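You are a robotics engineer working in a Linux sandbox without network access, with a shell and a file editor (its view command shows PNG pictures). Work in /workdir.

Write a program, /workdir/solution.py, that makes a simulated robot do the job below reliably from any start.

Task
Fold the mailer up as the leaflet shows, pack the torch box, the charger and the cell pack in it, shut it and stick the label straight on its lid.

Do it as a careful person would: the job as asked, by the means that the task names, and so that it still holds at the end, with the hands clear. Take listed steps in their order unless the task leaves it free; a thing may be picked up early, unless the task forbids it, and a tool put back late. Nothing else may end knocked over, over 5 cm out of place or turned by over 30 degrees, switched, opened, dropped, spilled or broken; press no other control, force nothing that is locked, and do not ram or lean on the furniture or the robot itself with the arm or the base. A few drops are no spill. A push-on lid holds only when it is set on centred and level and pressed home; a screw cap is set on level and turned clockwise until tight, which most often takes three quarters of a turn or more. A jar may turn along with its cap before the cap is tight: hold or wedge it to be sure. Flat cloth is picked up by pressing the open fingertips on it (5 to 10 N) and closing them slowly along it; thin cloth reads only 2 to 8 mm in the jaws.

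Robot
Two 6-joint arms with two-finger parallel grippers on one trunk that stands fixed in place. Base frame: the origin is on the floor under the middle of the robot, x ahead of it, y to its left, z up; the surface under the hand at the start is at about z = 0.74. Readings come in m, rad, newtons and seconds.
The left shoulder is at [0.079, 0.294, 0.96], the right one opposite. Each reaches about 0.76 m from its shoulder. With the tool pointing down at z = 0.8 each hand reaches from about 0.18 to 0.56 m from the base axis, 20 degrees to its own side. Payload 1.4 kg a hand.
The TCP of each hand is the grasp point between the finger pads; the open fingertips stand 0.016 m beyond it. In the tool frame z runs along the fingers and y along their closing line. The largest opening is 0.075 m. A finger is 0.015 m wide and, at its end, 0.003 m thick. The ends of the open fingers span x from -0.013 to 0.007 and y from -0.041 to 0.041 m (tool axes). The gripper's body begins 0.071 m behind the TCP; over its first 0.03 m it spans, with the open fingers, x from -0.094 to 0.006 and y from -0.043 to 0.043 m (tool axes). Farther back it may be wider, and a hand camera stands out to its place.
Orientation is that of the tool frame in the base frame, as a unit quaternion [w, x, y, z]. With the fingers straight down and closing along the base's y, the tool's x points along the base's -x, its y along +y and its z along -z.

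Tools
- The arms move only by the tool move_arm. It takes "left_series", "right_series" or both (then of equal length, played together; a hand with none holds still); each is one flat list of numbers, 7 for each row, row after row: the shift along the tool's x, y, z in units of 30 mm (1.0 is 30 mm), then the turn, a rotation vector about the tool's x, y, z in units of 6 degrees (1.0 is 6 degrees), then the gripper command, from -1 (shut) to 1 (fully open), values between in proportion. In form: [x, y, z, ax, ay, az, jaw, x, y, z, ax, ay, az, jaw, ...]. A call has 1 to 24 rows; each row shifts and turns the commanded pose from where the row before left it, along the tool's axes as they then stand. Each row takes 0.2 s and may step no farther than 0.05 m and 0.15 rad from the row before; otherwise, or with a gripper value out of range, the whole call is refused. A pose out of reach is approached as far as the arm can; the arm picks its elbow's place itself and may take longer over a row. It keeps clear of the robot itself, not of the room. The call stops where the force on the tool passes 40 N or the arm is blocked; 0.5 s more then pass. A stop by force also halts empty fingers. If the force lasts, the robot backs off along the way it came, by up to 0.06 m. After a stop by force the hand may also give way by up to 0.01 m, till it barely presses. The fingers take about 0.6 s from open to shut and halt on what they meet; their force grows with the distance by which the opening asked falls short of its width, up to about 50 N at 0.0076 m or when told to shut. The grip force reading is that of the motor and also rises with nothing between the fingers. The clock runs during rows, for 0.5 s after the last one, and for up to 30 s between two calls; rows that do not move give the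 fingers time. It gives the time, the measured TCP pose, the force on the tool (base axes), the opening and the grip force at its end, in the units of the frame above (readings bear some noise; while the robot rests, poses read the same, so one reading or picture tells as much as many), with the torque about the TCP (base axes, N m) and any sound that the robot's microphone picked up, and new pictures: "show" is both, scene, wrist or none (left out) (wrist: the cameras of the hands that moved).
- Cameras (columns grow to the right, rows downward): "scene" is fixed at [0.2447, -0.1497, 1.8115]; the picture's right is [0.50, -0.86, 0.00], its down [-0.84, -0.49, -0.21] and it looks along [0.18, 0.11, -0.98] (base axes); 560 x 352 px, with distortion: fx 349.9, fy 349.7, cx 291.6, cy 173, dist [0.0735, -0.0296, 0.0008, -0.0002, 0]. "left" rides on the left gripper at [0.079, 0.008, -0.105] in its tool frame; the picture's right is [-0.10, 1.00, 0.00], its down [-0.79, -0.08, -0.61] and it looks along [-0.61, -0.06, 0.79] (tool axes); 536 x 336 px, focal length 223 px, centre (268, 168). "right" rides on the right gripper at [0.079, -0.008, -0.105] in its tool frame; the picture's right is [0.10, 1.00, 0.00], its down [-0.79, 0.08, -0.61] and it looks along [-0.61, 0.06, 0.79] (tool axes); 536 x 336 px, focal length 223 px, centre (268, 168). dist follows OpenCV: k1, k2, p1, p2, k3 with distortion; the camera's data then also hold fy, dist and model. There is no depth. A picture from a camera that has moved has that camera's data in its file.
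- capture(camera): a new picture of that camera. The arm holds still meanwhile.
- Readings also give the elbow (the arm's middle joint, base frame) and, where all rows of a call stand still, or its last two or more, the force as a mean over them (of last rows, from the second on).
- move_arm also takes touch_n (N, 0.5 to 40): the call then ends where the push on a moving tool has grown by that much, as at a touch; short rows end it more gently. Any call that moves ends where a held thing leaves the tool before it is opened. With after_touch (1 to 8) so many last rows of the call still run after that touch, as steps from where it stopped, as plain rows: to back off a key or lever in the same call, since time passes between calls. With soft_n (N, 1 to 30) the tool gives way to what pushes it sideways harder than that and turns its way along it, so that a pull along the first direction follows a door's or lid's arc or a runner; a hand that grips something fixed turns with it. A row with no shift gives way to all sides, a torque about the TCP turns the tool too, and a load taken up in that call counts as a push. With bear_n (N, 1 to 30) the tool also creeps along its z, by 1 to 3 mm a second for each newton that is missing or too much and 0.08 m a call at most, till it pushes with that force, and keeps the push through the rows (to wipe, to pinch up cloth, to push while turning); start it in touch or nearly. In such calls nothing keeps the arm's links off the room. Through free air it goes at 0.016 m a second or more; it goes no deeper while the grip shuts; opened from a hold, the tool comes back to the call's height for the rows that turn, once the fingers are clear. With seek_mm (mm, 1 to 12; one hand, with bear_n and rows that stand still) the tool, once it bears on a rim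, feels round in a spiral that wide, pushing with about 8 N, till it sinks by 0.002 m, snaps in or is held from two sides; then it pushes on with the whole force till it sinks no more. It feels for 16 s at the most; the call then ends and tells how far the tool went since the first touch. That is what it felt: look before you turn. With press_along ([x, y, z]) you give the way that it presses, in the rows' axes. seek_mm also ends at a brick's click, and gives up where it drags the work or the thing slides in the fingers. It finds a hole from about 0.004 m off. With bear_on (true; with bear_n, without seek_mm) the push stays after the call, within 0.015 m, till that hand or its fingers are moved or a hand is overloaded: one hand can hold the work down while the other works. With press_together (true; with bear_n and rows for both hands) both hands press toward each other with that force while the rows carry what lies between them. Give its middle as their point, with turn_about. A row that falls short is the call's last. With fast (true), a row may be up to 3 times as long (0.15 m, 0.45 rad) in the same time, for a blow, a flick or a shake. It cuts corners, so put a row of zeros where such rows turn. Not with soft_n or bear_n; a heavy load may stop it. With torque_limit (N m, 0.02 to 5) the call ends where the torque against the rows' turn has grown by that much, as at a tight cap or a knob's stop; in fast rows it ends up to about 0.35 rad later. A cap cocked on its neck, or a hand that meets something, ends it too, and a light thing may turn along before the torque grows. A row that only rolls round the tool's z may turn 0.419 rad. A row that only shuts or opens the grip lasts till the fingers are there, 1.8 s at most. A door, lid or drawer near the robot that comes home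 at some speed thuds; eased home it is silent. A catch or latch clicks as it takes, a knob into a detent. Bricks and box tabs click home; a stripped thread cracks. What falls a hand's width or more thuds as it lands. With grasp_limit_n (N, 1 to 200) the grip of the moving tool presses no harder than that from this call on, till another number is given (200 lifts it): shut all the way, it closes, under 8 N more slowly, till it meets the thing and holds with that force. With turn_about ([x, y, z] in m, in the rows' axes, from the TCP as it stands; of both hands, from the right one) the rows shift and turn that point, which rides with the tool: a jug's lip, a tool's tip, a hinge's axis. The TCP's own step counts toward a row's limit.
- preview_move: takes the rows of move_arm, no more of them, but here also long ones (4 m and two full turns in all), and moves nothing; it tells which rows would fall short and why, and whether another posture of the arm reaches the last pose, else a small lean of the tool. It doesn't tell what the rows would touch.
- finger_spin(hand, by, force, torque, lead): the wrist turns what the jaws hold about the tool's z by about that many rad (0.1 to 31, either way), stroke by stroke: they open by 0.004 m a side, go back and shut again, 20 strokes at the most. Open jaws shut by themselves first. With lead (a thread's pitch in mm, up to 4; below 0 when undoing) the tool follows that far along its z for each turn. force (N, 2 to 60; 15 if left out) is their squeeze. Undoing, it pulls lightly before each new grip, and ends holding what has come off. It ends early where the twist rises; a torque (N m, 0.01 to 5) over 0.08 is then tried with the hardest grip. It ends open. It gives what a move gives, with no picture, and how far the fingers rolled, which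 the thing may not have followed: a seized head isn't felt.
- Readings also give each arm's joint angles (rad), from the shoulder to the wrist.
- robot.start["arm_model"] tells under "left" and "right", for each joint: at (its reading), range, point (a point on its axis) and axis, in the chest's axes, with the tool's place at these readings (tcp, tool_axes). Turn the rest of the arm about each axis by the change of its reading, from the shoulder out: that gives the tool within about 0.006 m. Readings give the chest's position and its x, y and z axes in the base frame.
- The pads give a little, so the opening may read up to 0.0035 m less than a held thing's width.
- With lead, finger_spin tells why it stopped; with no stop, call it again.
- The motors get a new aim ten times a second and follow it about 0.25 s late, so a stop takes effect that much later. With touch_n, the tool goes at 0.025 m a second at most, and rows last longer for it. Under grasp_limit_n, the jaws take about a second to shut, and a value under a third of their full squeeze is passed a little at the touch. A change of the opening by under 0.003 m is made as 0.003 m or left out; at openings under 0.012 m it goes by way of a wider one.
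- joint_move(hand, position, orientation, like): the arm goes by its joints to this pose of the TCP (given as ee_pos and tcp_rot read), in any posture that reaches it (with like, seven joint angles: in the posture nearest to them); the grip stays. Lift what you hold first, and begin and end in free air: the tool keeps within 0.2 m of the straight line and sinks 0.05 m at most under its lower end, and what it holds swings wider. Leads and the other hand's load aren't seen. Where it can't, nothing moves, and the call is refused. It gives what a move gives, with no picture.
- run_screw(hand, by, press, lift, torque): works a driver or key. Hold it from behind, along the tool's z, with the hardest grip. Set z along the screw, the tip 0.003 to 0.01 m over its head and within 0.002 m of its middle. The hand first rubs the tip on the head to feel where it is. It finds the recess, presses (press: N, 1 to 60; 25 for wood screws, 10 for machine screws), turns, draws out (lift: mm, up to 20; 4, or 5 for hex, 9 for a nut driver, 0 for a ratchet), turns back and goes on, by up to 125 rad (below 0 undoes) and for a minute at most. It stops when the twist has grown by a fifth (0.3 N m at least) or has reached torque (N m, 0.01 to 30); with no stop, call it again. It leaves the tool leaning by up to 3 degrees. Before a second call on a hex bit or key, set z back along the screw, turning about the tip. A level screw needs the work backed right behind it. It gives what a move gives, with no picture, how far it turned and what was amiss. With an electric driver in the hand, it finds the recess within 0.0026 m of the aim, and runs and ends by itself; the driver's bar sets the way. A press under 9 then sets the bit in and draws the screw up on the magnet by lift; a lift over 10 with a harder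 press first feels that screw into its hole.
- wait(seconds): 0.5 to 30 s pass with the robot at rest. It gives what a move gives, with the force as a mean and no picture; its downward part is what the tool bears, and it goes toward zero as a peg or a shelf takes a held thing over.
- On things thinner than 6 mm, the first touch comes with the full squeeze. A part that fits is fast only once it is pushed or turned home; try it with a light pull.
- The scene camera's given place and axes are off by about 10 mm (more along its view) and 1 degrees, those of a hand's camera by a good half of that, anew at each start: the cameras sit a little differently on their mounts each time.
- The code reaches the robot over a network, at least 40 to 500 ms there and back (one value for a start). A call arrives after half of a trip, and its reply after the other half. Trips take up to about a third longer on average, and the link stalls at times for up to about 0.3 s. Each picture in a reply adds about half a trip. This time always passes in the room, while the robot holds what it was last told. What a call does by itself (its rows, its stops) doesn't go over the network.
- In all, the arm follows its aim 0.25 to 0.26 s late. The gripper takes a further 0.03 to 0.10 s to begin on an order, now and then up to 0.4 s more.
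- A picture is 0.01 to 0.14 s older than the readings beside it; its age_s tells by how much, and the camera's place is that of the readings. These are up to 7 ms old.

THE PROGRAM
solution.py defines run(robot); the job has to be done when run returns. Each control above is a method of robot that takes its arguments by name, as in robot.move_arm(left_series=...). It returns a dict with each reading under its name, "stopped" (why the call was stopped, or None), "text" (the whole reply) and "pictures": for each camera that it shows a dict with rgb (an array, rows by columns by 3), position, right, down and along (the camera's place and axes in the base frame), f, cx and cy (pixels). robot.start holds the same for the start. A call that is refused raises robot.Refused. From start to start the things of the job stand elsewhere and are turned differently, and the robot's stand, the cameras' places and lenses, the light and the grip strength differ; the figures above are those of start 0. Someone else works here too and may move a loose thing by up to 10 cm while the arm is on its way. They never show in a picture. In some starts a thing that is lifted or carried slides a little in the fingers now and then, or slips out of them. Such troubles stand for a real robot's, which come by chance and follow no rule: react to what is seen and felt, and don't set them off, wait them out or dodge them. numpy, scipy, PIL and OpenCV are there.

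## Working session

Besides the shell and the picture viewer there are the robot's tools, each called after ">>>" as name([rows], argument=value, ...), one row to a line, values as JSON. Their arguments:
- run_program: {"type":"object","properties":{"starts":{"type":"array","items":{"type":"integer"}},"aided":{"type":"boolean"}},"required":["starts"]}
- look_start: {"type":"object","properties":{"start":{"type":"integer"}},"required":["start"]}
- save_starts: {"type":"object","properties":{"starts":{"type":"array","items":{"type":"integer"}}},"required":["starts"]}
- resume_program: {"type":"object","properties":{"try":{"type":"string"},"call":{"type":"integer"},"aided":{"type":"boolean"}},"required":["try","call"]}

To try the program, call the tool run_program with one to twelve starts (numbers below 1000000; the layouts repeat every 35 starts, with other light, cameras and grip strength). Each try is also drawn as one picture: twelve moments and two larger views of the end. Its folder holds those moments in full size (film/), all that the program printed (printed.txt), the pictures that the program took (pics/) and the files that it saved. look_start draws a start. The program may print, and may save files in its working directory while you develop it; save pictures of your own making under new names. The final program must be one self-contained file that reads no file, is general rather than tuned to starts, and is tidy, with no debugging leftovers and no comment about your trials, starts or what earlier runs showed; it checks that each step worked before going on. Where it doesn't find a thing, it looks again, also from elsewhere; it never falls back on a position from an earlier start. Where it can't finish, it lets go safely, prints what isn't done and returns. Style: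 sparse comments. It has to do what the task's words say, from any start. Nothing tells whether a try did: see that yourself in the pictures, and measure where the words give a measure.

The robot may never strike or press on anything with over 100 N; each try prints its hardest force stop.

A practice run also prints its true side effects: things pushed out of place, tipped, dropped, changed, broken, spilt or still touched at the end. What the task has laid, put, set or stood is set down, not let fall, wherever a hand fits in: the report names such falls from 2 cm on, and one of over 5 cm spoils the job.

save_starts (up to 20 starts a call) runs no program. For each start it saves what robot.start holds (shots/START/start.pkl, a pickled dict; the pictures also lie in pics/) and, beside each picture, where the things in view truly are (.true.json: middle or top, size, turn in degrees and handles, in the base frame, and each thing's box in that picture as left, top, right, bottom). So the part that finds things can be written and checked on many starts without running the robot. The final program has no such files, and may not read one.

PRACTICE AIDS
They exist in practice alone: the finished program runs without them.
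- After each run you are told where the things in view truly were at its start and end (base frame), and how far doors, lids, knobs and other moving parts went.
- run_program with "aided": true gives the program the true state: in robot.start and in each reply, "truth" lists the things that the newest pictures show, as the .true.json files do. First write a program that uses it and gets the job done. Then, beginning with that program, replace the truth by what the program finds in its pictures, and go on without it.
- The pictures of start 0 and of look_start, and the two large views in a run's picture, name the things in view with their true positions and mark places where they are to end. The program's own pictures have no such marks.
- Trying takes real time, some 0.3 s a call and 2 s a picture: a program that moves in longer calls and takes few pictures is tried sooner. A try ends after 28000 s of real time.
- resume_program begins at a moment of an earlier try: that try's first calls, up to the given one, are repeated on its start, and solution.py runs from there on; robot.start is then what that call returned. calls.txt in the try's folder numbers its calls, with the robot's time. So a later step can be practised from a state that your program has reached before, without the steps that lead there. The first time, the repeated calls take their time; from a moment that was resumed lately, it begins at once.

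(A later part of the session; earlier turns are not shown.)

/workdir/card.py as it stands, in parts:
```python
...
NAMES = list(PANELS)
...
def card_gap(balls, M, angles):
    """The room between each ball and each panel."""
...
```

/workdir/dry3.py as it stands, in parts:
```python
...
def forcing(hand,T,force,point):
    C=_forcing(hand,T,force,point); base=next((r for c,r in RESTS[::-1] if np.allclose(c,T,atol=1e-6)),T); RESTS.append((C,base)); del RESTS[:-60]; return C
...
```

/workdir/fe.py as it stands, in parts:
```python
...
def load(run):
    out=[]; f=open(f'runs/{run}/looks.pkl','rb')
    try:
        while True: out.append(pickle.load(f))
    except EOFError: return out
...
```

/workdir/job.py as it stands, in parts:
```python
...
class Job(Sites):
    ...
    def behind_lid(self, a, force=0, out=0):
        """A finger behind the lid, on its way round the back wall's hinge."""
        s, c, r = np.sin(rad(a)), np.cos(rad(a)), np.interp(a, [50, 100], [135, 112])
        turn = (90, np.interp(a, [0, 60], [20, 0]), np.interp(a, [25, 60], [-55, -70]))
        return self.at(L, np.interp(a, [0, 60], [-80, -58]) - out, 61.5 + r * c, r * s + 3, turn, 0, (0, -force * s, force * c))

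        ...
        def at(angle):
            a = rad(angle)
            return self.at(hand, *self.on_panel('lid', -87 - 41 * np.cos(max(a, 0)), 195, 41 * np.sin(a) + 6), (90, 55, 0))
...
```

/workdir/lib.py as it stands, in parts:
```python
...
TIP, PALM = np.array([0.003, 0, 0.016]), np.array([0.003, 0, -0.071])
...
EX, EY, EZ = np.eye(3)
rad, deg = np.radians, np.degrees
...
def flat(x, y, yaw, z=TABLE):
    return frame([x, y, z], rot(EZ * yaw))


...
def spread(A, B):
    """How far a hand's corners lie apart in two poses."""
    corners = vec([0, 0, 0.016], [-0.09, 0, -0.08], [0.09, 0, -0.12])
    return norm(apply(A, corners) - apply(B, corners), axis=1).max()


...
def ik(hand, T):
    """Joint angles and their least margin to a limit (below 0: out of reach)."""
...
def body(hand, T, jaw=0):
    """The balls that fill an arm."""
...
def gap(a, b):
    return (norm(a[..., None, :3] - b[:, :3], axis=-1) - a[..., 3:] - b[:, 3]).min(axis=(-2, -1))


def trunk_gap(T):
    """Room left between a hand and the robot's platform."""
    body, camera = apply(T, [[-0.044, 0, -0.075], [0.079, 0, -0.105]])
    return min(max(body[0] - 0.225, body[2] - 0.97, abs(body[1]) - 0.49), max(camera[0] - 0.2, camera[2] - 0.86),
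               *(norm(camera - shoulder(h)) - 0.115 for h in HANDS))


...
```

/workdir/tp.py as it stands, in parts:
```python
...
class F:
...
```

```bash
cd /workdir; sed -n '/^def ik/,/^def forcing/p' lib.py; grep -n "def trunk_gap" -A12 lib.py; grep -n "def at" -A14 world.py hands.py eyes.py; grep -n "def pushing" -A5 *.py | head -12; grep -n "def card_gap" -A12 card.py; grep -n "def body" -A10 lib.py; sed -n 1,25p dry3.py; C=220 ./ll.sh 111_start31 122 134; C=220 ./ll.sh 114_start28 196 208; grep -a "short by" runs/111_start31/log.txt runs/114_start28/log.txt runs/111_start15/log.txt | cut -c1-260 | head -12
```

```text
def ik(hand, T):
    """Joint angles and their least margin to a limit (below 0: out of reach)."""
    O = T[:3, :3]
    w = T[:3, 3] - O @ HAND - shoulder(hand)
    az = np.arctan2(w[1], w[0])
    M = rot(-EZ * az) @ O @ TOOL0.T
    yaw = np.arcsin(np.clip(M[1, 0], -1, 1))
    pitch = np.arctan2(-M[2, 0], M[0, 0])
    roll = np.arctan2(-M[1, 2], M[1, 1])
    x = np.hypot(w[0], w[1]) - 0.02 - WRIST * np.cos(pitch)
    z = w[2] + WRIST * np.sin(pitch)
    d = np.hypot(x, z)
    c = (d * d - UPPER ** 2 - FORE ** 2) / (2 * UPPER * FORE)
    bend = np.arccos(np.clip(c, -1, 1))
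    q1 = np.arctan2(x, z) - np.arctan2(FORE * np.sin(bend), UPPER + FORE * np.cos(bend))
    q2 = bend + FORE_TILT
    q = vec(az, q1, q2, wrap(pitch - (q1 + q2 - np.pi / 2)), yaw, roll)
    margin = min((q - Q_LO).min(), (Q_HI - q).min())
    return q, min(margin, 6 * (UPPER + FORE - d))


def mounting(hand, flaws):
    return frame(flaws[6:9]) @ about(shoulder(hand), flaws[9:12])


def bent(hand, T, change):
    """The pose T with the joints changed."""
    q = ik(hand, T)[0]
    return fk(hand, q + change) @ inv(fk(hand, q)) @ T


STIFF = vec(80, 80, 80, 10, 10, 10)


def forcing(hand, T, force, point):
180:def trunk_gap(T):
181-    """Room left between a hand and the robot's platform."""
182-    body, camera = apply(T, [[-0.044, 0, -0.075], [0.079, 0, -0.105]])
183-    return min(max(body[0] - 0.225, body[2] - 0.97, abs(body[1]) - 0.49), max(camera[0] - 0.2, camera[2] - 0.86),
184-               *(norm(camera - shoulder(h)) - 0.115 for h in HANDS))
185-
186-
187-class Stuck(Exception):
188-    pass
189-
190-
191-class Slipped(Exception):
192-    pass
hands.py:32:    def at(self, hand, u, v, z, turn, finger=0, push=(0, 0, 0), point=None):
hands.py-33-        """Command for a fingertip at (u, v, z) mm that pushes with `push`; given for the left hand, mirrored for the right."""
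hands.py-34-        p, O, tip, push = vec(u, v, z) / 1000, ori(*turn), TIP + EY * finger / 1000, vec(*push)
hands.py-35-        if hand == 'right':
hands.py-36-            p, O, tip, push = FLIP_U @ p, FLIP_U @ O @ FLIP_Y, FLIP_Y @ tip, FLIP_U @ push
hands.py-37-        T = self.M @ frame(p - O @ tip, O)
hands.py-38-        return self.pushing(hand, T, self.M[:3, :3] @ push, tip if point is None else point) if push.any() else T
hands.py-39-
hands.py-40-    def tip(self, hand, finger=0):
hands.py-41-        return apply(inv(self.M) @ self.pose(hand), TIP + EY * finger / 1000 * SIDE[hand]) * 1000 * [SIDE[hand], 1, 1]
hands.py-42-
hands.py-43-    def settle(self, hand, T, tries=2):
hands.py-44-        """Corrects the command until the measured pose is T."""
hands.py-45-        for _ in range(tries):
hands.py-46-            if spread(self.pose(hand), T) > 0.0025:
dry2.py:14:    def pushing(s,h,T,F,point=TIP):
dry2.py-15-        s.rest[h]=T; return forcing(h,T,F*(.7 if norm(F)<21 else .85),point)
dry2.py-16-    def width(s,h): return 0.003
dry2.py-17-    def wait(s,t): pass
dry2.py-18-    def play(s,paths,**o):
dry2.py-19-        st=[f.name for f in traceback.extract_stack() if f.filename=='job']
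--
hands.py:24:    def pushing(self, hand, T, force, point=TIP):
hands.py-25-        """The command that pushes from T with `force`, or with as much of it as is within reach."""
hands.py-26-        for share in (1, 0.9, 0.8, 0.7, 0.6, 0.4):
hands.py-27-            command = forcing(hand, T, share * force, point)
hands.py-28-            if self.reach(hand, command) > 0.002:
53:def card_gap(balls, M, angles):
54-    """The room between each ball and each panel."""
55-    back = np.linalg.inv(frames(M, angles))
56-    p = np.einsum('kij,...j->...ki', back[:, :3, :3], balls[..., :3]) + back[:, :3, 3]
57-    edge = np.roll(OUTLINES, -1, 1) - OUTLINES
58-    d = p[..., None, :2] - OUTLINES
59-    along = np.clip((d * edge).sum(-1) / ((edge * edge).sum(-1) + 1e-12), 0, 1)
60-    side = edge[..., 0] * d[..., 1] - edge[..., 1] * d[..., 0]
61-    outside = (side > 0).any(-1) & (side < 0).any(-1)
62-    beside = norm(d - along[..., None] * edge, axis=-1).min(-1) * outside
63-    return np.hypot(beside, p[..., 2] - 0.0015) - 0.0015 - balls[..., 3:]
64-
65-
166:def body(hand, T, jaw=0):
167-    """The balls that fill an arm."""
168-    q = ik(hand, T)[0]
169-    elbow, pitch, centre, _ = links(hand, q)
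170-    W = frame(centre, rot(EZ * q[0]) @ rot(EY * (q[1] + q[2] + q[3] - np.pi / 2)))
171-    finger = FINGER_BALLS + [0, jaw / 2, 0, 0]
172-    fore = [[*(pitch + s * (elbow - pitch)), 0.035] for s in (0.25, 0.5, 0.75, 1)]
173-    return np.vstack([placed(T, np.vstack([finger, finger * [1, -1, 1, 1], HAND_BALLS])), placed(W, WRIST_BALLS), fore])
174-
175-
176-def gap(a, b):
# kinematic dry run of the whole job on the layouts: python dry3.py 1 2 3
exec(open('tp.py').read().split("if __name__")[0])
exec(compile(open('job.py').read()+open('job2.py').read(),'job','exec'))
import os, traceback, collections
RESTS=[]; _forcing=forcing
def forcing(hand,T,force,point):
    C=_forcing(hand,T,force,point); base=next((r for c,r in RESTS[::-1] if np.allclose(c,T,atol=1e-6)),T); RESTS.append((C,base)); del RESTS[:-60]; return C
class Fake:
    truth={}
    def __init__(s,st):
        s.start=st; s.r=dict(st); s.low=collections.defaultdict(lambda:1); s.n=0; s.rows=0
        s.cmd={h:frame(st[h+'_ee_pos'],Rot.from_quat(np.roll(st[h+'_tcp_rot'],-1)).as_matrix()) for h in HANDS}
    def move_arm(s,**k):
        names=[f.name for f in traceback.extract_stack() if f.filename in('job','hands.py','sites.py') and f.name not in('<lambda>','until','erect','finish','approach','settle','step','lid_step','back_step','lock_side','fold_ears')]
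        r=s.r=dict(s.r,text='',stopped=None); s.n+=1
        for h in HANDS:
            rows=np.reshape(k.get(h+'_series',[]),(-1,7)); s.rows+=len(rows)
            for row in rows:
                s.cmd[h]=s.cmd[h]@twist(np.r_[row[:3]*.03,rad(row[3:6]*6)])
                key=(names[0] if names else '?',h[0]); s.low[key]=min(s.low[key],s.j.reach(h,s.cmd[h]))
            if len(rows):
                if spread(s.cmd[h],s.j.cmd[h])>.002: print('LAG',names,h,spread(s.cmd[h],s.j.cmd[h]))
                T=next((b for c,b in RESTS[::-1] if spread(c,s.cmd[h])<.001),s.cmd[h])
                T=raised(T,max(0,TABLE-apply(T,TIP)[2]))
                w=(row[6]+1)*.0375
#173 arc 0.01481 l tip -122 -42 31 F -2 -2 1 w0.0 | eLF=33 (370 122 -82)
#174 arc 0.01488 l tip -61 -53 35 F -2 3 1 w0.0 | B=47 eLF=170 (358 121 -79)
   look #177 q0.80 lead 5/3 dM 0 0 -0.2
#177 off | (358 122 -80)
#180 taken l tip -63 -62 35 F -1 2 0 w2.7 | (358 122 -80)
   look #188 q0.83 dM 0 1 -0.2
#188 carried (384 251 -89) l tip -64 -64 36 F 1 -1 2 w2.6 | B=47 wL=14 (376 257 -87)
   ! #190 right hand : row 7 (row 7: the arm is stretched; short by 0.009 m and 0.017 rad)
   ! #191 right hand : row 2 (row 2: the arm is stretched; short by 0.01 m and 0.0 rad)
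#192 behind r tip 140 91 15 F 2 -2 1 w0.0 | (376 257 -87)
#193 arc 0.009147 r tip 121 54 39 F -1 4 -2 w0.0 | wR=3 (378 261 -85)
#194 arc 0.07253 r tip 80 127 61 F 16 -2 8 w0.0 | wR=78 (392 307 -70)
   look #197 q0.44 lead 16/3 dM 1 1 -0.3 wR-56
   OVERRIDE wR
#197 off | Lo=2 wR=56 floor=2 (383 272 -84)
#200 behind r tip 136 82 24 F 2 -3 0 w0.0 | = (382 271 -85)
#201 arc 0.01205 r tip 122 39 27 F -3 6 -2 w0.0 | Lo=2 eRB=44 wR=56 floor=2 (381 270 -85)
#202 arc 0.004757 r tip 57 67 19 F 1 0 0 w0.0 | Lo=2 B=48 lid=9 eRB=172 wR=56 floor=2 (386 273 -84)
#205 in doubt 2.657 | wR=56 (385 273 -85)
   look #209 q0.73 lead 7/3 dM 2 1 0.2 B+9
#209 off | B=49 wL=13 (384 272 -85)
#212 arc 0.01151 r tip 115 -42 34 F 8 -6 1 w0.0 | eRF=62 (388 274 -84)
#213 arc 0.01012 r tip 56 -59 34 F -3 3 -1 w0.0 | eRF=170 (379 270 -86)
   look #216 q0.72 lead 9/3 dM 0 1 -0.3
#216 off | wR=56 (380 269 -86)
#216 ears | = (380 269 -86)
== ears #216 t=396 real=1258 cpu=47
   look #223 q0.76 dM 1 2 -0.4 B+7 lid-9
#223 carried (388 131 -103) l tip -63 -63 36 F -0 -0 2 w2.6 | B=50 lid=8 wL=13 (379 142 -101)
#227 ear held 0 r lean 15 floorz 2 tip 95 43 28 F -1 0 1 w2.3 | B=43 wR=46 (379 142 -101)
#228 swung r lean 52 floorz 2 tip 94 27 12 F 2 1 4 w2.3 | B=80 wR=46 (380 143 -101)
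   look #232 q0.61 lead 99/3 dM 2 1 -0.8 B+8 lid-8 wR+9
#232 palm r lean 51 floorz 2 tip 92 25 9 F -0 1 16 w2.3 | B=80 lid=8 wR=46 (380 143 -101)
#233 upright | B=80 wL=13 wR=46 (380 143 -101)
== upright #233 t=428 real=1405 cpu=50
#235 eased l tip -116 41 138 F -1 1 -0 w0.0 | B=80 lid=6 wL=-2 wR=46 (380 143 -101)
#239 tilted l tip -260 14 14 F 1 -1 1 w0.0 | Ro=6 B=80 lid=6 wR=46 floor=6 (378 144 -100)
#240 in l tip -206 13 9 F -2 1 -2 w0.0 | Ro=6 B=80 wR=46 floor=6 (378 144 -100)
   look #244 q0.68 lead 44/3 dM 2 0 -0.6 Li+4 B+9 wR+9
#244 up l tip -162 23 63 F 2 -2 1 w70.0 | Li=5 Lt=5 Lo=63 B=80 wL=-2 wR=46 (378 144 -100)
#245 borne r tip 93 25 9 F 2 1 14 w2.6 | Li=4 Lt=5 Lo=63 B=80 wL=-2 wR=46 (378 144 -100)
#246 ease 0.002734 r tip 93 28 12 F 1 0 4 w2.5 | Li=4 Lt=5 Lo=62 B=80 wL=-2 wR=46 (378 144 -100)
#247 62 70 0 l tip -122 16 64 F -2 1 -2 w70.0 | Li=4 Lt=5 Lo=85 B=80 wL=-2 wR=46 (378 144 -100)
#248 62 70 0 l tip -85 14 72 F -6 1 -1 w70.1 | Li=13 Lt=30 Ro=2 B=80 wL=-2 wR=46 floor=2 (377 145 -100)
#249 45 62 0 l tip -78 12 59 F -6 1 3 w62.3 | Li=13 Lt=58 B=79 wL=-2 wR=46 (376 143 -99)
#250 25 55 -0.3227 l tip -74 13 43 F -3 1 3 w54.9 | Li=42 Lt=66 B=79 eLB=96 wL=-2 wR=46 (376 142 -99)
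#251 10 48 -1.104 l tip -75 13 27 F -4 2 5 w47.6 | Li=76 Lt=58 B=79 wR=46 (376 142 -99)
   ! #252 stopped in row 2 (left hand): the held thing left the tool
#253 0 38 -2.333 l tip -79 16 18 F -3 1 7 w36.9 | Li=99 Lt=52 B=80 wR=46 (376 142 -99)
#254 0 27 -3.286 l tip -84 16 18 F -1 -1 8 w28.3 | Li=107 Lt=51 B=80 wR=46 (376 142 -99)
#256 pinch 25 l tip -95 16 18 F 0 -2 4 w9.1 | Li=123 Lt=56 B=81 wR=45 (377 141 -100)
#257 palm 8 l tip -95 15 17 F 0 -8 25 w8.7 | Li=120 Lt=60 B=82 wR=43 (377 141 -100)
#258 palm 16 l tip -94 13 13 F -1 -4 27 w8.7 | Li=119 Lt=60 B=82 wR=43 (377 141 -100)
#260 palm 22 l tip -95 10 11 F -0 -3 33 w8.8 | Li=115 Lt=64 B=83 wR=42 (377 141 -100)
#261 palm 27 l tip -95 10 10 F 0 -4 33 w8.8 | Li=114 Lt=66 B=83 wR=42 (378 141 -100)
#262 borne r tip 94 22 8 F -1 2 16 w2.6 | Li=113 Lt=67 B=83 wR=41 (377 141 -100)
#263 ease 0.002334 r tip 94 24 10 F -1 1 5 w2.6 | Li=112 Lt=68 B=83 wR=41 (377 141 -100)
#264 again l tip -90 15 14 F 1 -0 18 w31.8 | Li=84 Lt=77 B=83 wR=41 (377 141 -100)
#265 pinch 25 l tip -94 17 17 F 0 -1 -0 w8.8 | Li=111 Lt=70 B=83 wR=41 (376 142 -99)
#266 palm 8 l tip -94 17 16 F -0 -6 21 w9.1 | Li=108 Lt=72 B=83 wR=40 (376 141 -100)
#267 palm 16 l tip -95 15 13 F -0 -5 26 w9.1 | Li=107 Lt=74 B=83 wR=40 (376 141 -100)
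   ! #269 heard: click, click
#269 palm 22 l tip -95 12 10 F -1 -4 30 w9.2 | Li=100 Lt=80 B=84 wR=39 (376 141 -100)
   look #273 q0.54 dM 1 1 0.0 Lo+6 B+8 wR+17
#273 locked 2 | Li=100 Lt=80 B=84 wL=-2 wR=39 (376 141 -100)
#273 l tip -95 22 84 F 0 1 -3 w34.1 | = (376 141 -100)
== left #273 t=509 real=1743 cpu=54
#277 hold l tip -96 -7 26 F -1 -1 1 w8.8 | Li=101 Lt=80 B=84 wR=39 (376 142 -100)
   look #283 q0.80 dM 3 1 -0.3 Lo+6 B+8 lid-9
#283 carried (407 270 -76) l tip -98 -5 27 F 0 -3 1 w8.8 | Li=101 Lt=80 B=87 lid=6 wL=-2 (393 276 -75)
#287 eased r tip 120 26 124 F -3 4 0 w0.0 | Li=101 Lt=80 B=87 wL=-2 wR=7 (395 277 -74)
#290 tilted r tip 261 13 9 F 1 -1 1 w0.0 | Li=101 Lt=80 B=87 lid=6 wL=-2 floor=7 (393 279 -74)
#291 in r tip 207 12 10 F 1 -3 2 w0.0 | Li=101 Lt=80 B=87 wL=-2 floor=7 (393 279 -74)
   look #295 q0.82 lead 39/3 dM 1 1 -0.2 Lo+5 wR-7
#295 up r tip 168 11 63 F 1 -1 1 w69.8 | Li=101 Lt=80 Ri=6 Rt=6 Ro=58 wR=7 (394 282 -74)
#296 62 70 0 r tip 140 26 63 F 4 -0 1 w69.7 | Li=101 Lt=80 Ro=69 wR=7 (398 294 -70)
#297 62 70 0 r tip 119 39 63 F 12 -2 -1 w69.3 | Li=101 Lt=80 Ri=-9 Rt=-8 Ro=78 wR=12 (401 305 -67)
   look #303 q0.77 lead 20/3 dM 1 1 -0.4 Lt+5 Lo+5 B+10 wR-5
#303 not rolled True | Li=103 Lt=77 Ro=40 B=87 wL=-2 wR=11 (395 282 -73)
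#306 tilted r tip 237 17 85 F 1 -4 1 w13.2 | Li=103 Lt=77 Ro=40 B=87 lid=6 wL=-2 floor=7 (392 279 -74)
#307 in r tip 191 16 60 F 1 -1 1 w0.0 | Li=103 Lt=77 Ro=40 B=87 wL=-2 floor=7 (392 279 -74)
   look #311 q0.76 dM 1 1 -0.4 Lt+5 Lo+5 wR-5
#311 up r tip 159 23 64 F 2 -2 2 w70.1 | Li=103 Lt=77 Ri=2 Rt=2 Ro=66 wR=11 (394 280 -74)
#312 62 70 0 r tip 140 29 63 F 4 2 -1 w70.0 | Li=103 Lt=77 Ri=-3 Ro=71 wR=11 (395 290 -72)
#313 62 70 0 r tip 119 42 64 F 12 0 0 w69.7 | Li=103 Lt=77 Ri=-10 Rt=-8 Ro=78 wR=17 (398 301 -68)
   look #319 q0.81 lead 15/3 dM 2 1 -0.3 Li-6 Lt+7 Lo+4 Rt+5 B+8
#319 not rolled True | Li=105 Lt=75 Ro=42 B=87 wL=-2 wR=16 (395 282 -73)
#322 eased r tip 118 25 127 F -3 2 0 w0.0 | Li=105 Lt=75 Ro=42 wL=-2 wR=-3 (395 282 -73)
#325 tilted r tip 239 16 82 F -0 -2 0 w0.0 | Li=105 Lt=75 Ro=42 B=88 lid=6 wL=-2 floor=7 (393 279 -74)
#326 in r tip 191 13 57 F 1 -0 0 w0.0 | Li=105 Lt=75 Ro=42 B=88 wL=-2 floor=7 (393 279 -74)
   look #330 q0.71 dM 2 1 0.3 Li-6 Lt+7 Ri+5 Rt+4
#330 up r tip 160 25 64 F 0 -0 0 w70.2 | Li=105 Lt=75 Ri=2 Rt=2 Ro=66 wR=-3 (393 279 -75)
#331 62 70 0 r tip 124 18 64 F -1 3 -2 w70.2 | Li=105 Lt=75 Ri=2 Rt=3 Ro=84 wR=-3 (393 279 -75)
#332 62 70 0 r tip 82 18 78 F 6 -5 3 w70.3 | Li=105 Lt=75 Ri=13 Rt=24 wR=-3 (395 277 -74)
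#333 45 62 0 r tip 74 17 58 F 4 1 2 w61.5 | Li=106 Lt=75 Ri=13 Rt=60 wR=-3 (394 279 -73)
#334 25 55 -0.5852 r tip 71 14 42 F 5 -2 5 w52.9 | Li=106 Lt=75 Ri=11 Rt=95 wR=-3 (394 279 -74)
#335 10 48 -1.648 r tip 73 14 23 F -1 1 2 w47.9 | Li=106 Lt=75 Ri=34 Rt=100 B=88 (394 278 -74)
#336 0 38 -3.488 r tip 78 14 12 F 5 -2 5 w37.2 | Li=106 Lt=75 Ri=53 Rt=99 B=88 (394 278 -74)
#337 0 27 -4 r tip 84 16 13 F 7 -4 4 w28.1 | Li=106 Lt=75 Ri=61 Rt=98 B=88 (394 279 -74)
#339 pinch 25 r tip 93 21 17 F -3 3 0 w9.2 | Li=106 Lt=75 Ri=106 Rt=74 (396 282 -74)
#340 palm 8 r tip 93 18 14 F -1 -0 9 w9.1 | Li=106 Lt=75 Ri=104 Rt=76 (396 281 -74)
   ! #341 heard: click, click
#341 palm 16 r tip 93 16 10 F -2 2 17 w9.1 | Li=106 Lt=75 Ri=99 Rt=81 (396 281 -74)
   look #345 q0.65 dM 2 0 0.0 Li-7 Lt+7
#345 locked 2 | Li=106 Lt=75 Ri=98 Rt=81 wR=-3 (397 280 -74)
#345 r tip 96 18 80 F 4 -4 -2 w34.1 | = (397 280 -74)
== right #345 t=640 real=2179 cpu=68
   look #352 q0.70 dM 3 -0 -0.2 Li-7 Lt+7 Lo+4 B+9 lid-9
#352 carried (415 30 -92) l tip -96 -7 29 F -0 -1 -1 w8.8 | Li=106 Lt=74 Ri=98 B=89 lid=6 wL=-2 (408 42 -91)
   look #357 q0.65 dM 0 0 -0.0 Li-7 Lt+8
#357 found torch box (360 554 108) off 3 -4 -1 | Li=106 Lt=74 Ri=98 Rt=81 wL=-2 wR=-3 (407 41 -91)
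#360 hover torch box (366 555 109) off 2 -10 -0 | Ri=98 Rt=81 wR=-3 (407 41 -91)
#365 pick torch box [1.18 0.45 7.55] 0.0393 | = (407 41 -91)
   look #372 q0.65 dM 1 1 0.4 Li-7 Lt+8 B+5 lid-9
#375 put l tip -37 5 10 F 0 -0 0 w39.3 | Li=106 Lt=74 Ri=98 B=89 lid=6 wL=-2 (407 41 -91)
#380 at (-37 -2 -179) z17 | Li=106 Lt=74 B=89 lid=5 wL=-2 (408 41 -91)
#384 found charger (496 548 119) off 1 -2 -0 | Li=106 Lt=74 Ri=98 Rt=81 wL=-2 wR=-3 (408 41 -91)
#387 hover charger (504 552 -61) off 1 -12 -1 | Ri=98 Rt=81 wL=-2 wR=-3 (408 41 -91)
#392 pick charger [0.454 -0.284 7.44] 0.0312 | = (408 41 -91)
   look #399 q0.65 dM 2 0 0.3 Li-7 Lt+7 B+6 lid-8
#402 put l tip -6 10 10 F 1 -0 1 w31.2 | Li=106 Lt=74 Ri=98 Rt=81 B=89 lid=6 wL=-2 (408 42 -91)
#407 at (-3 1 -179) z14 | Li=106 Lt=74 Ri=98 Rt=81 B=89 lid=6 (408 42 -91)
#411 found cell pack (453 -347 83) off 2 -0 -1 | Li=106 Lt=74 Rt=81 wL=-2 wR=-3 (408 42 -91)
#413 hover cell pack (454 -346 83) off 1 2 -0 | Li=106 Lt=74 Ri=98 Rt=81 wL=-2 wR=-3 (408 42 -91)
#418 pick cell pack [0.468 0.16 7.09] 0.0357 | = (408 42 -91)
   look #424 q0.64 dM -1 0 -0.1 Li-7 Lt+7 B+6 lid-8
#428 put r tip 32 7 13 F 1 -1 1 w35.7 | Li=106 Lt=74 Ri=98 Rt=81 B=89 lid=6 wR=-3 (408 42 -91)
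#433 at (32 5 1) z15 | Li=106 Lt=74 Ri=98 Rt=81 B=89 lid=6 wR=-3 (408 42 -91)
#434 packed | Li=106 Lt=74 Ri=98 Rt=81 wL=-2 wR=-3 (408 42 -91)
== packed #434 t=774 real=2480 cpu=81
   look #439 q0.72 dM 1 1 1.2 Li-7 Lt+7 B+8 lid-8
#441 hold l tip -95 -27 38 F 0 -1 1 w8.8 | Li=107 Lt=74 Ri=98 B=89 lid=6 wL=-2 (409 42 -90)
   look #446 q0.88 dM 1 0 -0.4 Li-9 Lt+7 B+5
#448 grip r tip 123 57 149 F -0 -0 2 w2.1 | Li=107 Lt=74 Rt=81 lid=5 wL=-2 wR=-5 (409 43 -90)
#450 bent r tip 107 38 151 F -1 1 1 w2.1 | Li=107 Lt=74 Rt=81 wL=-2 wR=55 (410 43 -90)
   look #454 q0.80 lead 16/3 dM 0 0 -0.5 Li-8 Lt+7
#454 wing | Li=107 Lt=74 B=89 wL=-2 wR=39 (410 43 -90)
#457 70 r tip 98 44 134 F 1 -1 -1 w48.1 | Li=107 Lt=73 Rt=81 lid=8 wL=-2 wR=78 (410 43 -90)
runs/111_start31/log.txt:   ! #128 right hand : row 4 (row 4: the arm would meet the robot's body; short by 0.004 m and 0.017 rad)
runs/111_start31/log.txt:   ! #158 left hand : row 11 (row 11: joint 4 at its end (1 is at the shoulder); short by 0.008 m and 0.035 rad)
runs/111_start31/log.txt:   ! #159 left hand : row 2 (row 2: joint 4 at its end (1 is at the shoulder); short by 0.017 m and 0.087 rad)
runs/111_start31/log.txt:   ! #160 left hand : row 1 (row 1: joint 4 at its end (1 is at the shoulder); short by 0.007 m and 0.035 rad)
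runs/111_start31/log.txt:   ! #161 left hand : row 2 (row 2: joint 4 at its end (1 is at the shoulder); short by 0.012 m and 0.07 rad)
runs/111_start31/log.txt:   ! #162 left hand : row 1 (row 1: joint 4 at its end (1 is at the shoulder); short by 0.005 m and 0.017 rad)
runs/111_start31/log.txt:   ! #163 left hand : row 1 (row 1: joint 4 at its end (1 is at the shoulder); short by 0.005 m and 0.017 rad)
runs/111_start31/log.txt:   ! #164 left hand : row 1 (row 1: joint 4 at its end (1 is at the shoulder); short by 0.004 m and 0.017 rad)
runs/111_start31/log.txt:   ! #190 right hand : row 7 (row 7: the arm is stretched; short by 0.009 m and 0.017 rad)
runs/111_start31/log.txt:   ! #191 right hand : row 2 (row 2: the arm is stretched; short by 0.01 m and 0.0 rad)
runs/114_start28/log.txt:   ! #202 right hand : row 3 (row 3: the arm would meet the robot's body; short by 0.008 m and 0.035 rad)
runs/111_start15/log.txt:   ! #302 right hand : row 6 (row 6: the arm would meet the robot's body; short by 0.011 m and 0.035 rad)
```

```bash
cd /workdir; grep -a -A9 '^#213 pin' runs/114_start34/log.txt | cut -c1-240; sed -n 180,200p runs/120_start35/calls.txt >/dev/null; python - <<'E'
from PIL import Image
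d='runs/120_start66/pics/'
n=['211_left','212_right','224_left','225_right']
W=Image.new('RGB',(1072,672))
for i,k in enumerate(n): W.paste(Image.open(d+k+'.png').convert('RGB'),((i%2)*536,(i//2)*336))
W.save('v/a.png')
E
sed -n 1,30p tp.py | cut -c1-200; grep -n "def ori" -A6 lib.py; sed -n 20,32p hands.py
```

```text
#213 pin r tip 52 -44 -1 F -0 0 20 w0.0 | = (391 83 -86)
#214 in l tip -91 199 2 F -3 6 -4 w0.0 | B=20 eLB=9 wL=2 (394 80 -91)
   ! #215 stopped in row 14 (right hand): the force on the tool passed its limit at 40 N (the readings are from after the stop); the commanded pose is now the measured one
#216 135 l tip -70 101 107 F -0 -0 -0 w0.0 | B=40 eLB=9 wL=12 (308 24 -65)
   look #221 q0.88 lead 88/5 dM -0 1 0.1 wL-4
#221 back | B=37 eLB=9 wL=12 (308 24 -65)
   look #228 q0.86 dM 0 -0 0.2 wL-5
   ! #230 right hand : row 5 (row 5: the arm would meet the robot's body; short by 0.004 m and 0.0 rad)
   ! #231 right hand : row 1 (row 1: the arm would meet the robot's body; short by 0.004 m and 0.0 rad)
   ! #232 right hand : row 1 (row 1: the arm would meet the robot's body; short by 0.004 m and 0.0 rad)
# planner on the 35 layouts with true places
exec(open('dev.py').read())
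for f in ('world.py','eyes.py','hands.py','sites.py'): exec(compile(open(f).read(),f,'exec'))
LAY=pickle.load(open('layouts.pkl','rb'))
class F:
    def __init__(s,st): s.start=st
def fmt(P): return '(%.0f %.0f %.0f)'%(*P[:2,3]*1000,deg(heading(P)))
def say(j,*a,**k):
    if a[0]=='site' and (a[4]<.015 or a[5]>.003): print(a[1],fmt(a[2]),'%.0f/%.0f'%(a[4]*1000,a[5]*1000),end=' ')
Rig.say=say
def setup(i):
    j=Sites(F(pickle.load(open(f'shots/{i}/start.pkl','rb')))); P,T=LAY[i]
    j.foot=round((apply(P,[0,-.08,0])[0])/.05)*.05; j.things['leaflet']=flat(j.foot+.2,0,0)
    g=lambda n: flat(*T[n]['centre'][:2],rad(T[n]['yaw']))
    j.M=g('mailer'); j.angle={n:0 for n in NAMES}
    for n in ITEMS: j.things[n]=g(n)
    j.things['feeder']=g('label')@frame(EY*LABEL_OFFSET); j.wall=min(-.5,min(j.things[n][1,3] for n in ITEMS+('feeder',))-.11); j.level=TABLE+.005
    j.bare=(PLAN[...,1]<max(.45,max(j.things[n][1,3] for n in ITEMS)+.06,j.things['feeder'][1,3]+.8))
    return j
if __name__=='__main__':
  for i in map(int,sys.argv[1:]):
    j=setup(i); t=time.process_time(); print(i,j.foot,end=' ')
    out=[]
    def park(name,keep):
        Q=j.parking(name,keep)
        if Q is None: out.append('stay'); return
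        P=j.things[name]; m=max(j.best_grasp(name,[P,e],grasps((20,35,5,-10,50),(0,10,-10),(90,-90,0,180)[:4 if name[1]=='e' else 2]))[0] for e in (Q,Q@flat(0,0,np.pi,0)))
        mm=min([*block_gap(keep,Q,SIZE[name])]); out.append('%s %s>%s m%.0f g%.0f'%(name[:2],fmt(P),fmt(Q),mm*1000,m*1000) if min(m,mm)<.012 else 'move'); j.things[name]=Q
    j.park=park; j.plan()
    w=j.strokes(j.sites['flat']); c=card_balls(np.eye(4),{})
79:def ori(back, lean_back=0, lean_side=0):
80-    """Fingers down with their slanted side toward `back`, then swung toward it and to its left (degrees)."""
81-    return rot(EZ * rad(back)) @ rot(EX * rad(lean_side)) @ rot(-EY * rad(lean_back)) @ DOWN
82-
83-
84-# Arm geometry; joints are (azimuth, shoulder, elbow, wrist pitch, wrist yaw, roll).
85-UPPER, FORE, FORE_TILT, WRIST = 0.264, np.hypot(0.245, 0.06), np.arctan2(0.06, 0.245), 0.074

class Hands(Eyes):
    """Moves that are told in the mailer's frame, and the handling of the items."""

    def pushing(self, hand, T, force, point=TIP):
        """The command that pushes from T with `force`, or with as much of it as is within reach."""
        for share in (1, 0.9, 0.8, 0.7, 0.6, 0.4):
            command = forcing(hand, T, share * force, point)
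            if self.reach(hand, command) > 0.002:
                break
        return command

    def at(self, hand, u, v, z, turn, finger=0, push=(0, 0, 0), point=None):
```

View /workdir/v/a.png

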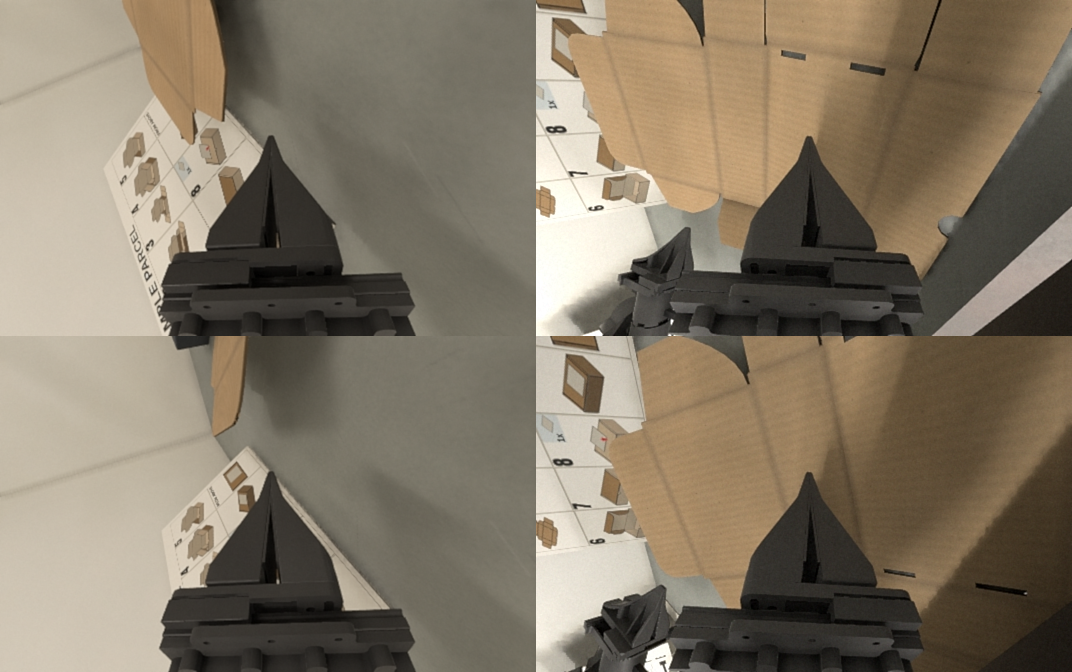

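```bash
cd /workdir; python - <<'E'
for d,a,b in (('111_start31',125,133),('114_start28',199,207),('114_start34',210,219),('112_start3',117,125),('120_start66',187,197)):
    c=[l.split() for l in open(f'runs/{d}/calls.txt')]
    print(d,[(c[i][0],round(float(c[i][1])-float(c[i-1][1]),1)) for i in range(a,b)])
E
cat > pn.py <<'E'
exec(open('tp.py').read().split("if __name__")[0])
exec(compile(open('job.py').read()+open('job2.py').read(),'job','exec'))
j=Job(F(pickle.load(open('shots/31/start.pkl','rb'))))
j.angle={n:0 for n in NAMES}
for p in ((343,134,-88),(339,78,-85),(343,3,-86),(364,118,-87),(361,112,-90),(325,130,-88),(391,83,-86)):
    j.M=flat(p[0]/1000,p[1]/1000,rad(p[2])); print(p)
    for turn in ((0,-7,36),(0,-7,28)):
        o=[]
        for v in (-42,-30,-24,-18,-12,-6,0,6):
            T=j.at(R,-50,v,0,turn); C=forcing(R,T,-EZ*20,TIP)
            g=[card_gap(body(R,T),j.M,{**j.angle,'B':b})[:,[NAMES.index(n) for n in ('B','lid','tuck','wR')]].min() for b in (135,125)]
            o.append('%d: %.0f/%.0f g%.0f,%.0f l%.0f'%(v,trunk_gap(C)*1000,ik(R,C)[1]*200,g[0]*1000,g[1]*1000,gap(body(R,T),body(L,j.behind_lid(135)))*1000))
        print('  ',turn,' '.join(o),'spread %.0f'%(spread(T,C)*1000))
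E
python pn.py
```

```text
111_start31 [('126', 1.6), ('127', 1.9), ('128', 1.4), ('129', 3.5), ('130', 4.9), ('131', 3.2), ('132', 1.5), ('133', 0.1)]
114_start28 [('200', 1.8), ('201', 1.9), ('202', 1.3), ('203', 3.7), ('204', 4.9), ('205', 3.7), ('206', 1.6), ('207', 0.2)]
114_start34 [('211', 1.7), ('212', 1.8), ('213', 2.0), ('214', 3.7), ('215', 3.3), ('216', 1.5), ('217', 4.0), ('218', 2.1), ('219', 0.1)]
112_start3 [('118', 1.5), ('119', 1.9), ('120', 1.9), ('121', 3.6), ('122', 4.7), ('123', 3.2), ('124', 2.0), ('125', 0.0)]
120_start66 [('188', 1.6), ('189', 1.5), ('190', 0.9), ('191', 0.9), ('192', 0.9), ('193', 3.6), ('194', 4.9), ('195', 3.5), ('196', 1.5), ('197', 0.1)]
(343, 134, -88)
   (0, -7, 36) -42: 0/97 g-13,19 l31 -30: 11/94 g-23,8 l20 -24: 17/92 g-24,3 l14 -18: 22/91 g-24,-3 l9 -12: 27/89 g-27,-9 l3 -6: 33/87 g-30,-15 l-1 0: 38/84 g-34,-20 l-5 6: 44/82 g-29,-26 l-5 spread 102
   (0, -7, 28) -42: 12/86 g-25,-4 l20 -30: 23/82 g-34,-16 l9 -24: 29/79 g-30,-22 l3 -18: 34/77 g-33,-28 l-1 -12: 39/74 g-32,-33 l-4 -6: 45/72 g-30,-27 l-5 0: 50/69 g-34,-28 l-4 6: 56/66 g-35,-29 l-5 spread 95
(339, 78, -85)
   (0, -7, 36) -42: -5/179 g-17,15 l31 -30: 6/174 g-24,2 l20 -24: 11/172 g-28,-4 l14 -18: 16/170 g-29,-10 l9 -12: 21/167 g-30,-15 l3 -6: 27/165 g-34,-21 l-1 0: 32/162 g-30,-27 l-5 6: 37/159 g-28,-32 l-5 spread 94
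   (0, -7, 28) -42: 6/164 g-29,-11 l20 -30: 17/159 g-30,-23 l9 -24: 22/156 g-30,-29 l3 -18: 28/153 g-34,-32 l-1 -12: 33/150 g-30,-29 l-4 -6: 38/147 g-30,-31 l-5 0: 44/144 g-34,-28 l-4 6: 49/141 g-35,-33 l-5 spread 87
(343, 3, -86)
   (0, -7, 36) -42: -2/181 g-20,11 l31 -30: 8/185 g-30,-2 l20 -24: 14/187 g-31,-8 l14 -18: 19/189 g-28,-14 l9 -12: 24/191 g-33,-20 l3 -6: 29/193 g-31,-25 l-1 0: 34/196 g-26,-31 l-5 6: 39/198 g-29,-30 l-5 spread 85
   (0, -7, 28) -42: 9/194 g-32,-16 l20 -30: 20/199 g-27,-28 l9 -24: 25/201 g-31,-33 l3 -18: 30/204 g-34,-29 l-1 -12: 35/207 g-29,-32 l-4 -6: 41/210 g-30,-26 l-5 0: 46/212 g-34,-31 l-4 6: 51/216 g-35,-32 l-5 spread 79
(364, 118, -87)
   (0, -7, 36) -42: 19/116 g-17,16 l31 -30: 29/112 g-24,4 l20 -24: 35/109 g-26,-2 l14 -18: 40/107 g-29,-8 l9 -12: 45/105 g-29,-14 l3 -6: 51/102 g-34,-20 l-1 0: 56/99 g-31,-25 l-5 6: 61/97 g-28,-31 l-5 spread 105
   (0, -7, 28) -42: 30/101 g-28,-9 l20 -30: 41/96 g-31,-21 l9 -24: 47/93 g-30,-27 l3 -18: 52/91 g-34,-33 l-1 -12: 57/88 g-31,-28 l-4 -6: 63/85 g-30,-31 l-5 0: 68/81 g-34,-28 l-4 6: 73/78 g-35,-32 l-5 spread 98
(361, 112, -90)
   (0, -7, 36) -42: 18/111 g-13,20 l31 -30: 28/107 g-23,8 l20 -24: 34/106 g-24,2 l14 -18: 39/104 g-25,-4 l9 -12: 44/102 g-27,-10 l3 -6: 50/100 g-31,-16 l-1 0: 55/97 g-33,-21 l-5 6: 60/95 g-29,-27 l-5 spread 101
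   (0, -7, 28) -42: 29/99 g-26,-5 l20 -30: 40/94 g-34,-17 l9 -24: 46/92 g-29,-23 l3 -18: 51/90 g-33,-29 l-1 -12: 56/87 g-31,-32 l-4 -6: 62/84 g-30,-27 l-5 0: 67/82 g-34,-29 l-4 6: 73/79 g-35,-30 l-5 spread 94
(325, 130, -88)
   (0, -7, 36) -42: -16/106 g-10,19 l31 -30: -5/103 g-21,8 l20 -24: 0/101 g-24,2 l14 -18: 6/100 g-23,-3 l9 -12: 11/98 g-25,-9 l3 -6: 17/96 g-28,-14 l-1 0: 22/95 g-33,-19 l-5 6: 27/93 g-31,-24 l-5 spread 97
   (0, -7, 28) -42: -4/96 g-24,-1 l20 -30: 7/92 g-33,-13 l9 -24: 12/90 g-31,-19 l3 -18: 18/88 g-33,-25 l-1 -12: 23/86 g-32,-31 l-4 -6: 28/83 g-30,-29 l-5 0: 34/81 g-34,-27 l-4 6: 39/78 g-35,-27 l-5 spread 91
(391, 83, -86)
   (0, -7, 36) -42: 41/153 g-21,9 l31 -30: 52/147 g-31,-3 l20 -24: 57/144 g-30,-9 l14 -18: 62/141 g-29,-15 l9 -12: 67/138 g-34,-20 l3 -6: 73/135 g-31,-26 l-1 0: 78/131 g-26,-31 l-5 6: 83/128 g-29,-30 l-5 spread 107
   (0, -7, 28) -42: 53/134 g-33,-17 l20 -30: 64/128 g-27,-28 l9 -24: 69/124 g-31,-33 l3 -18: 74/121 g-34,-29 l-1 -12: 80/117 g-29,-32 l-4 -6: 85/114 g-30,-26 l-5 0: 90/110 g-34,-31 l-4 6: 96/106 g-35,-33 l-5 spread 100
```

```bash
cd /workdir; grep -n "def travel" -A22 world.py | head -60; grep -n "short" devh.py | cut -c1-260; grep -a -A8 '^#128 pin' runs/111_start31/log.txt | cut -c1-200;  grep -a -A8 '^#202 pin' runs/114_start28/log.txt | cut -c1-200; grep -a -A22 '^#216 135' runs/114_start34/log.txt | cut -c1-200 | tail -14
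```

```text
76:    def travel_both(self, left, right):
77-        """Each is a pose and an opening."""
78-        if gap(body(L, *left), body(R, self.pose(R))) < 0.07:
79-            self.travel(R, aside(R), exact=False)
80-        self.travel(L, *left)
81-        self.travel(R, *right)
82-
83:    def travel(self, hand, goal, jaw=None, exact=True):
84-        """Through free air to the goal; there the command is matched to the pose again."""
85-        jaw = self.jaw[hand] if jaw is None else jaw
86-        for margin in (0.025, 0.045, 0.07):
87-            miss, path = self.route(hand, goal, max(jaw, self.jaw[hand]), margin)
88-            if miss > 0.002: self.say('ROUTE', hand, miss)  #d
89-            self.go(hand, [(T, jaw) for T in path], step=0.04, turn=0.14, rest=1, tries=1)
90-            self.check_load(hand)
91-            if not self.stopped and spread(self.pose(hand), goal) < 0.04:
92-                break
93-            self.cmd[hand] = self.pose(hand)
94-        else:
95-            raise Stuck(f'the {hand} arm cannot get through')
96-        if exact and spread(self.pose(hand), goal) > 0.002:
97-            self.cmd[hand] = self.pose(hand)
98-            self.go(hand, goal, step=0.01, rest=1)
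19:        t = [l for l in r['text'].split('\n') if any(k in l for k in ('stopped', 'reach', 'sound', 'heard', 'short by'))]
#128 pin r tip 48 -25 -0 F 2 -0 12 w0.0 | = (343 134 -88)
#129 in l tip -92 202 4 F -4 2 -0 w0.0 | B=20 lid=-2 eLB=10 wL=2 (346 131 -92)
#130 135 l tip -62 -5 90 F -3 6 5 w0.0 | B=136 lid=-2 tuck=-13 eLB=-2 eRB=-3 wL=14 (348 125 -97)
   look #135 q0.83 lead 99/3 dM -1 -1 -0.7
#135 back | B=64 eLB=9 wL=14 (346 124 -97)
#135 back | = (346 124 -97)
== back #135 t=230 real=568 cpu=30
   look #145 q0.84 lead 25/3 dM 0 -0 -0.2
#145 over | B=56 eLB=9 wL=14 floor=49 (347 124 -97)
#202 pin r tip 50 -24 4 F 3 -1 9 w0.0 | B=15 eLB=9 (339 78 -85)
#203 in l tip -86 199 3 F -2 2 -1 w0.0 | B=20 eLB=9 wL=2 (344 74 -91)
#204 135 l tip -60 -3 88 F 1 5 5 w0.0 | B=136 lid=-2 eLB=-2 eRB=-3 wL=13 (346 70 -94)
   look #209 q0.83 lead 99/3 dM -1 -0 0.2
#209 back | B=64 eLB=8 wL=13 (344 70 -94)
#209 back | = (344 70 -94)
== back #209 t=367 real=821 cpu=44
   look #217 q0.88 lead 30/3 dM -2 0 -0.7
#217 over | eLB=8 wL=12 floor=57 (343 68 -92)
#234 in l tip -78 198 27 F -2 1 2 w0.0 | B=36 eLB=9 wL=13 (313 19 -68)
   ! #235 left hand : row 20 (row 20: the arm can't take that pose from this posture; short by 0.011 m and 0.017 rad)
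   ! #236 left hand : row 1 (row 1: the arm can't take that pose from this posture; short by 0.01 m and 0.017 rad)
#236 135 l tip -61 -7 87 F 0 1 1 w0.0 | B=77 lid=3 eLB=9 wL=13 (273 -25 -36)
   look #241 q0.79 lead 80/5 dM 0 -1 0.1 eLB-5 wL-5
#241 back | B=37 eLB=9 wL=12 (278 -30 -39)
   ! #242 left hand : row 11 (row 11: the arm would meet the robot's body; short by 0.009 m and 0.017 rad)
   ! #243 left hand : row 1 (row 1: the arm would meet the robot's body; short by 0.009 m and 0.017 rad)
#243 ROUTE l 0.005891 tip -167 209 168 F -1 4 -0 w0.0 | = (278 -30 -39)
   ! #244 left hand : row 1 (row 1: the arm would meet the robot's body; short by 0.011 m and 0.017 rad)
   ! #245 left hand : row 1 (row 1: the arm would meet the robot's body; short by 0.01 m and 0.017 rad)
#245 ROUTE l 0.005895 tip -167 209 168 F 0 0 0 w0.0 | = (278 -30 -39)
   ! #246 left hand : row 1 (row 1: the arm would meet the robot's body; short by 0.01 m and 0.017 rad)
   ! #247 left hand : row 1 (row 1: the arm would meet the robot's body; short by 0.01 m and 0.017 rad)
```

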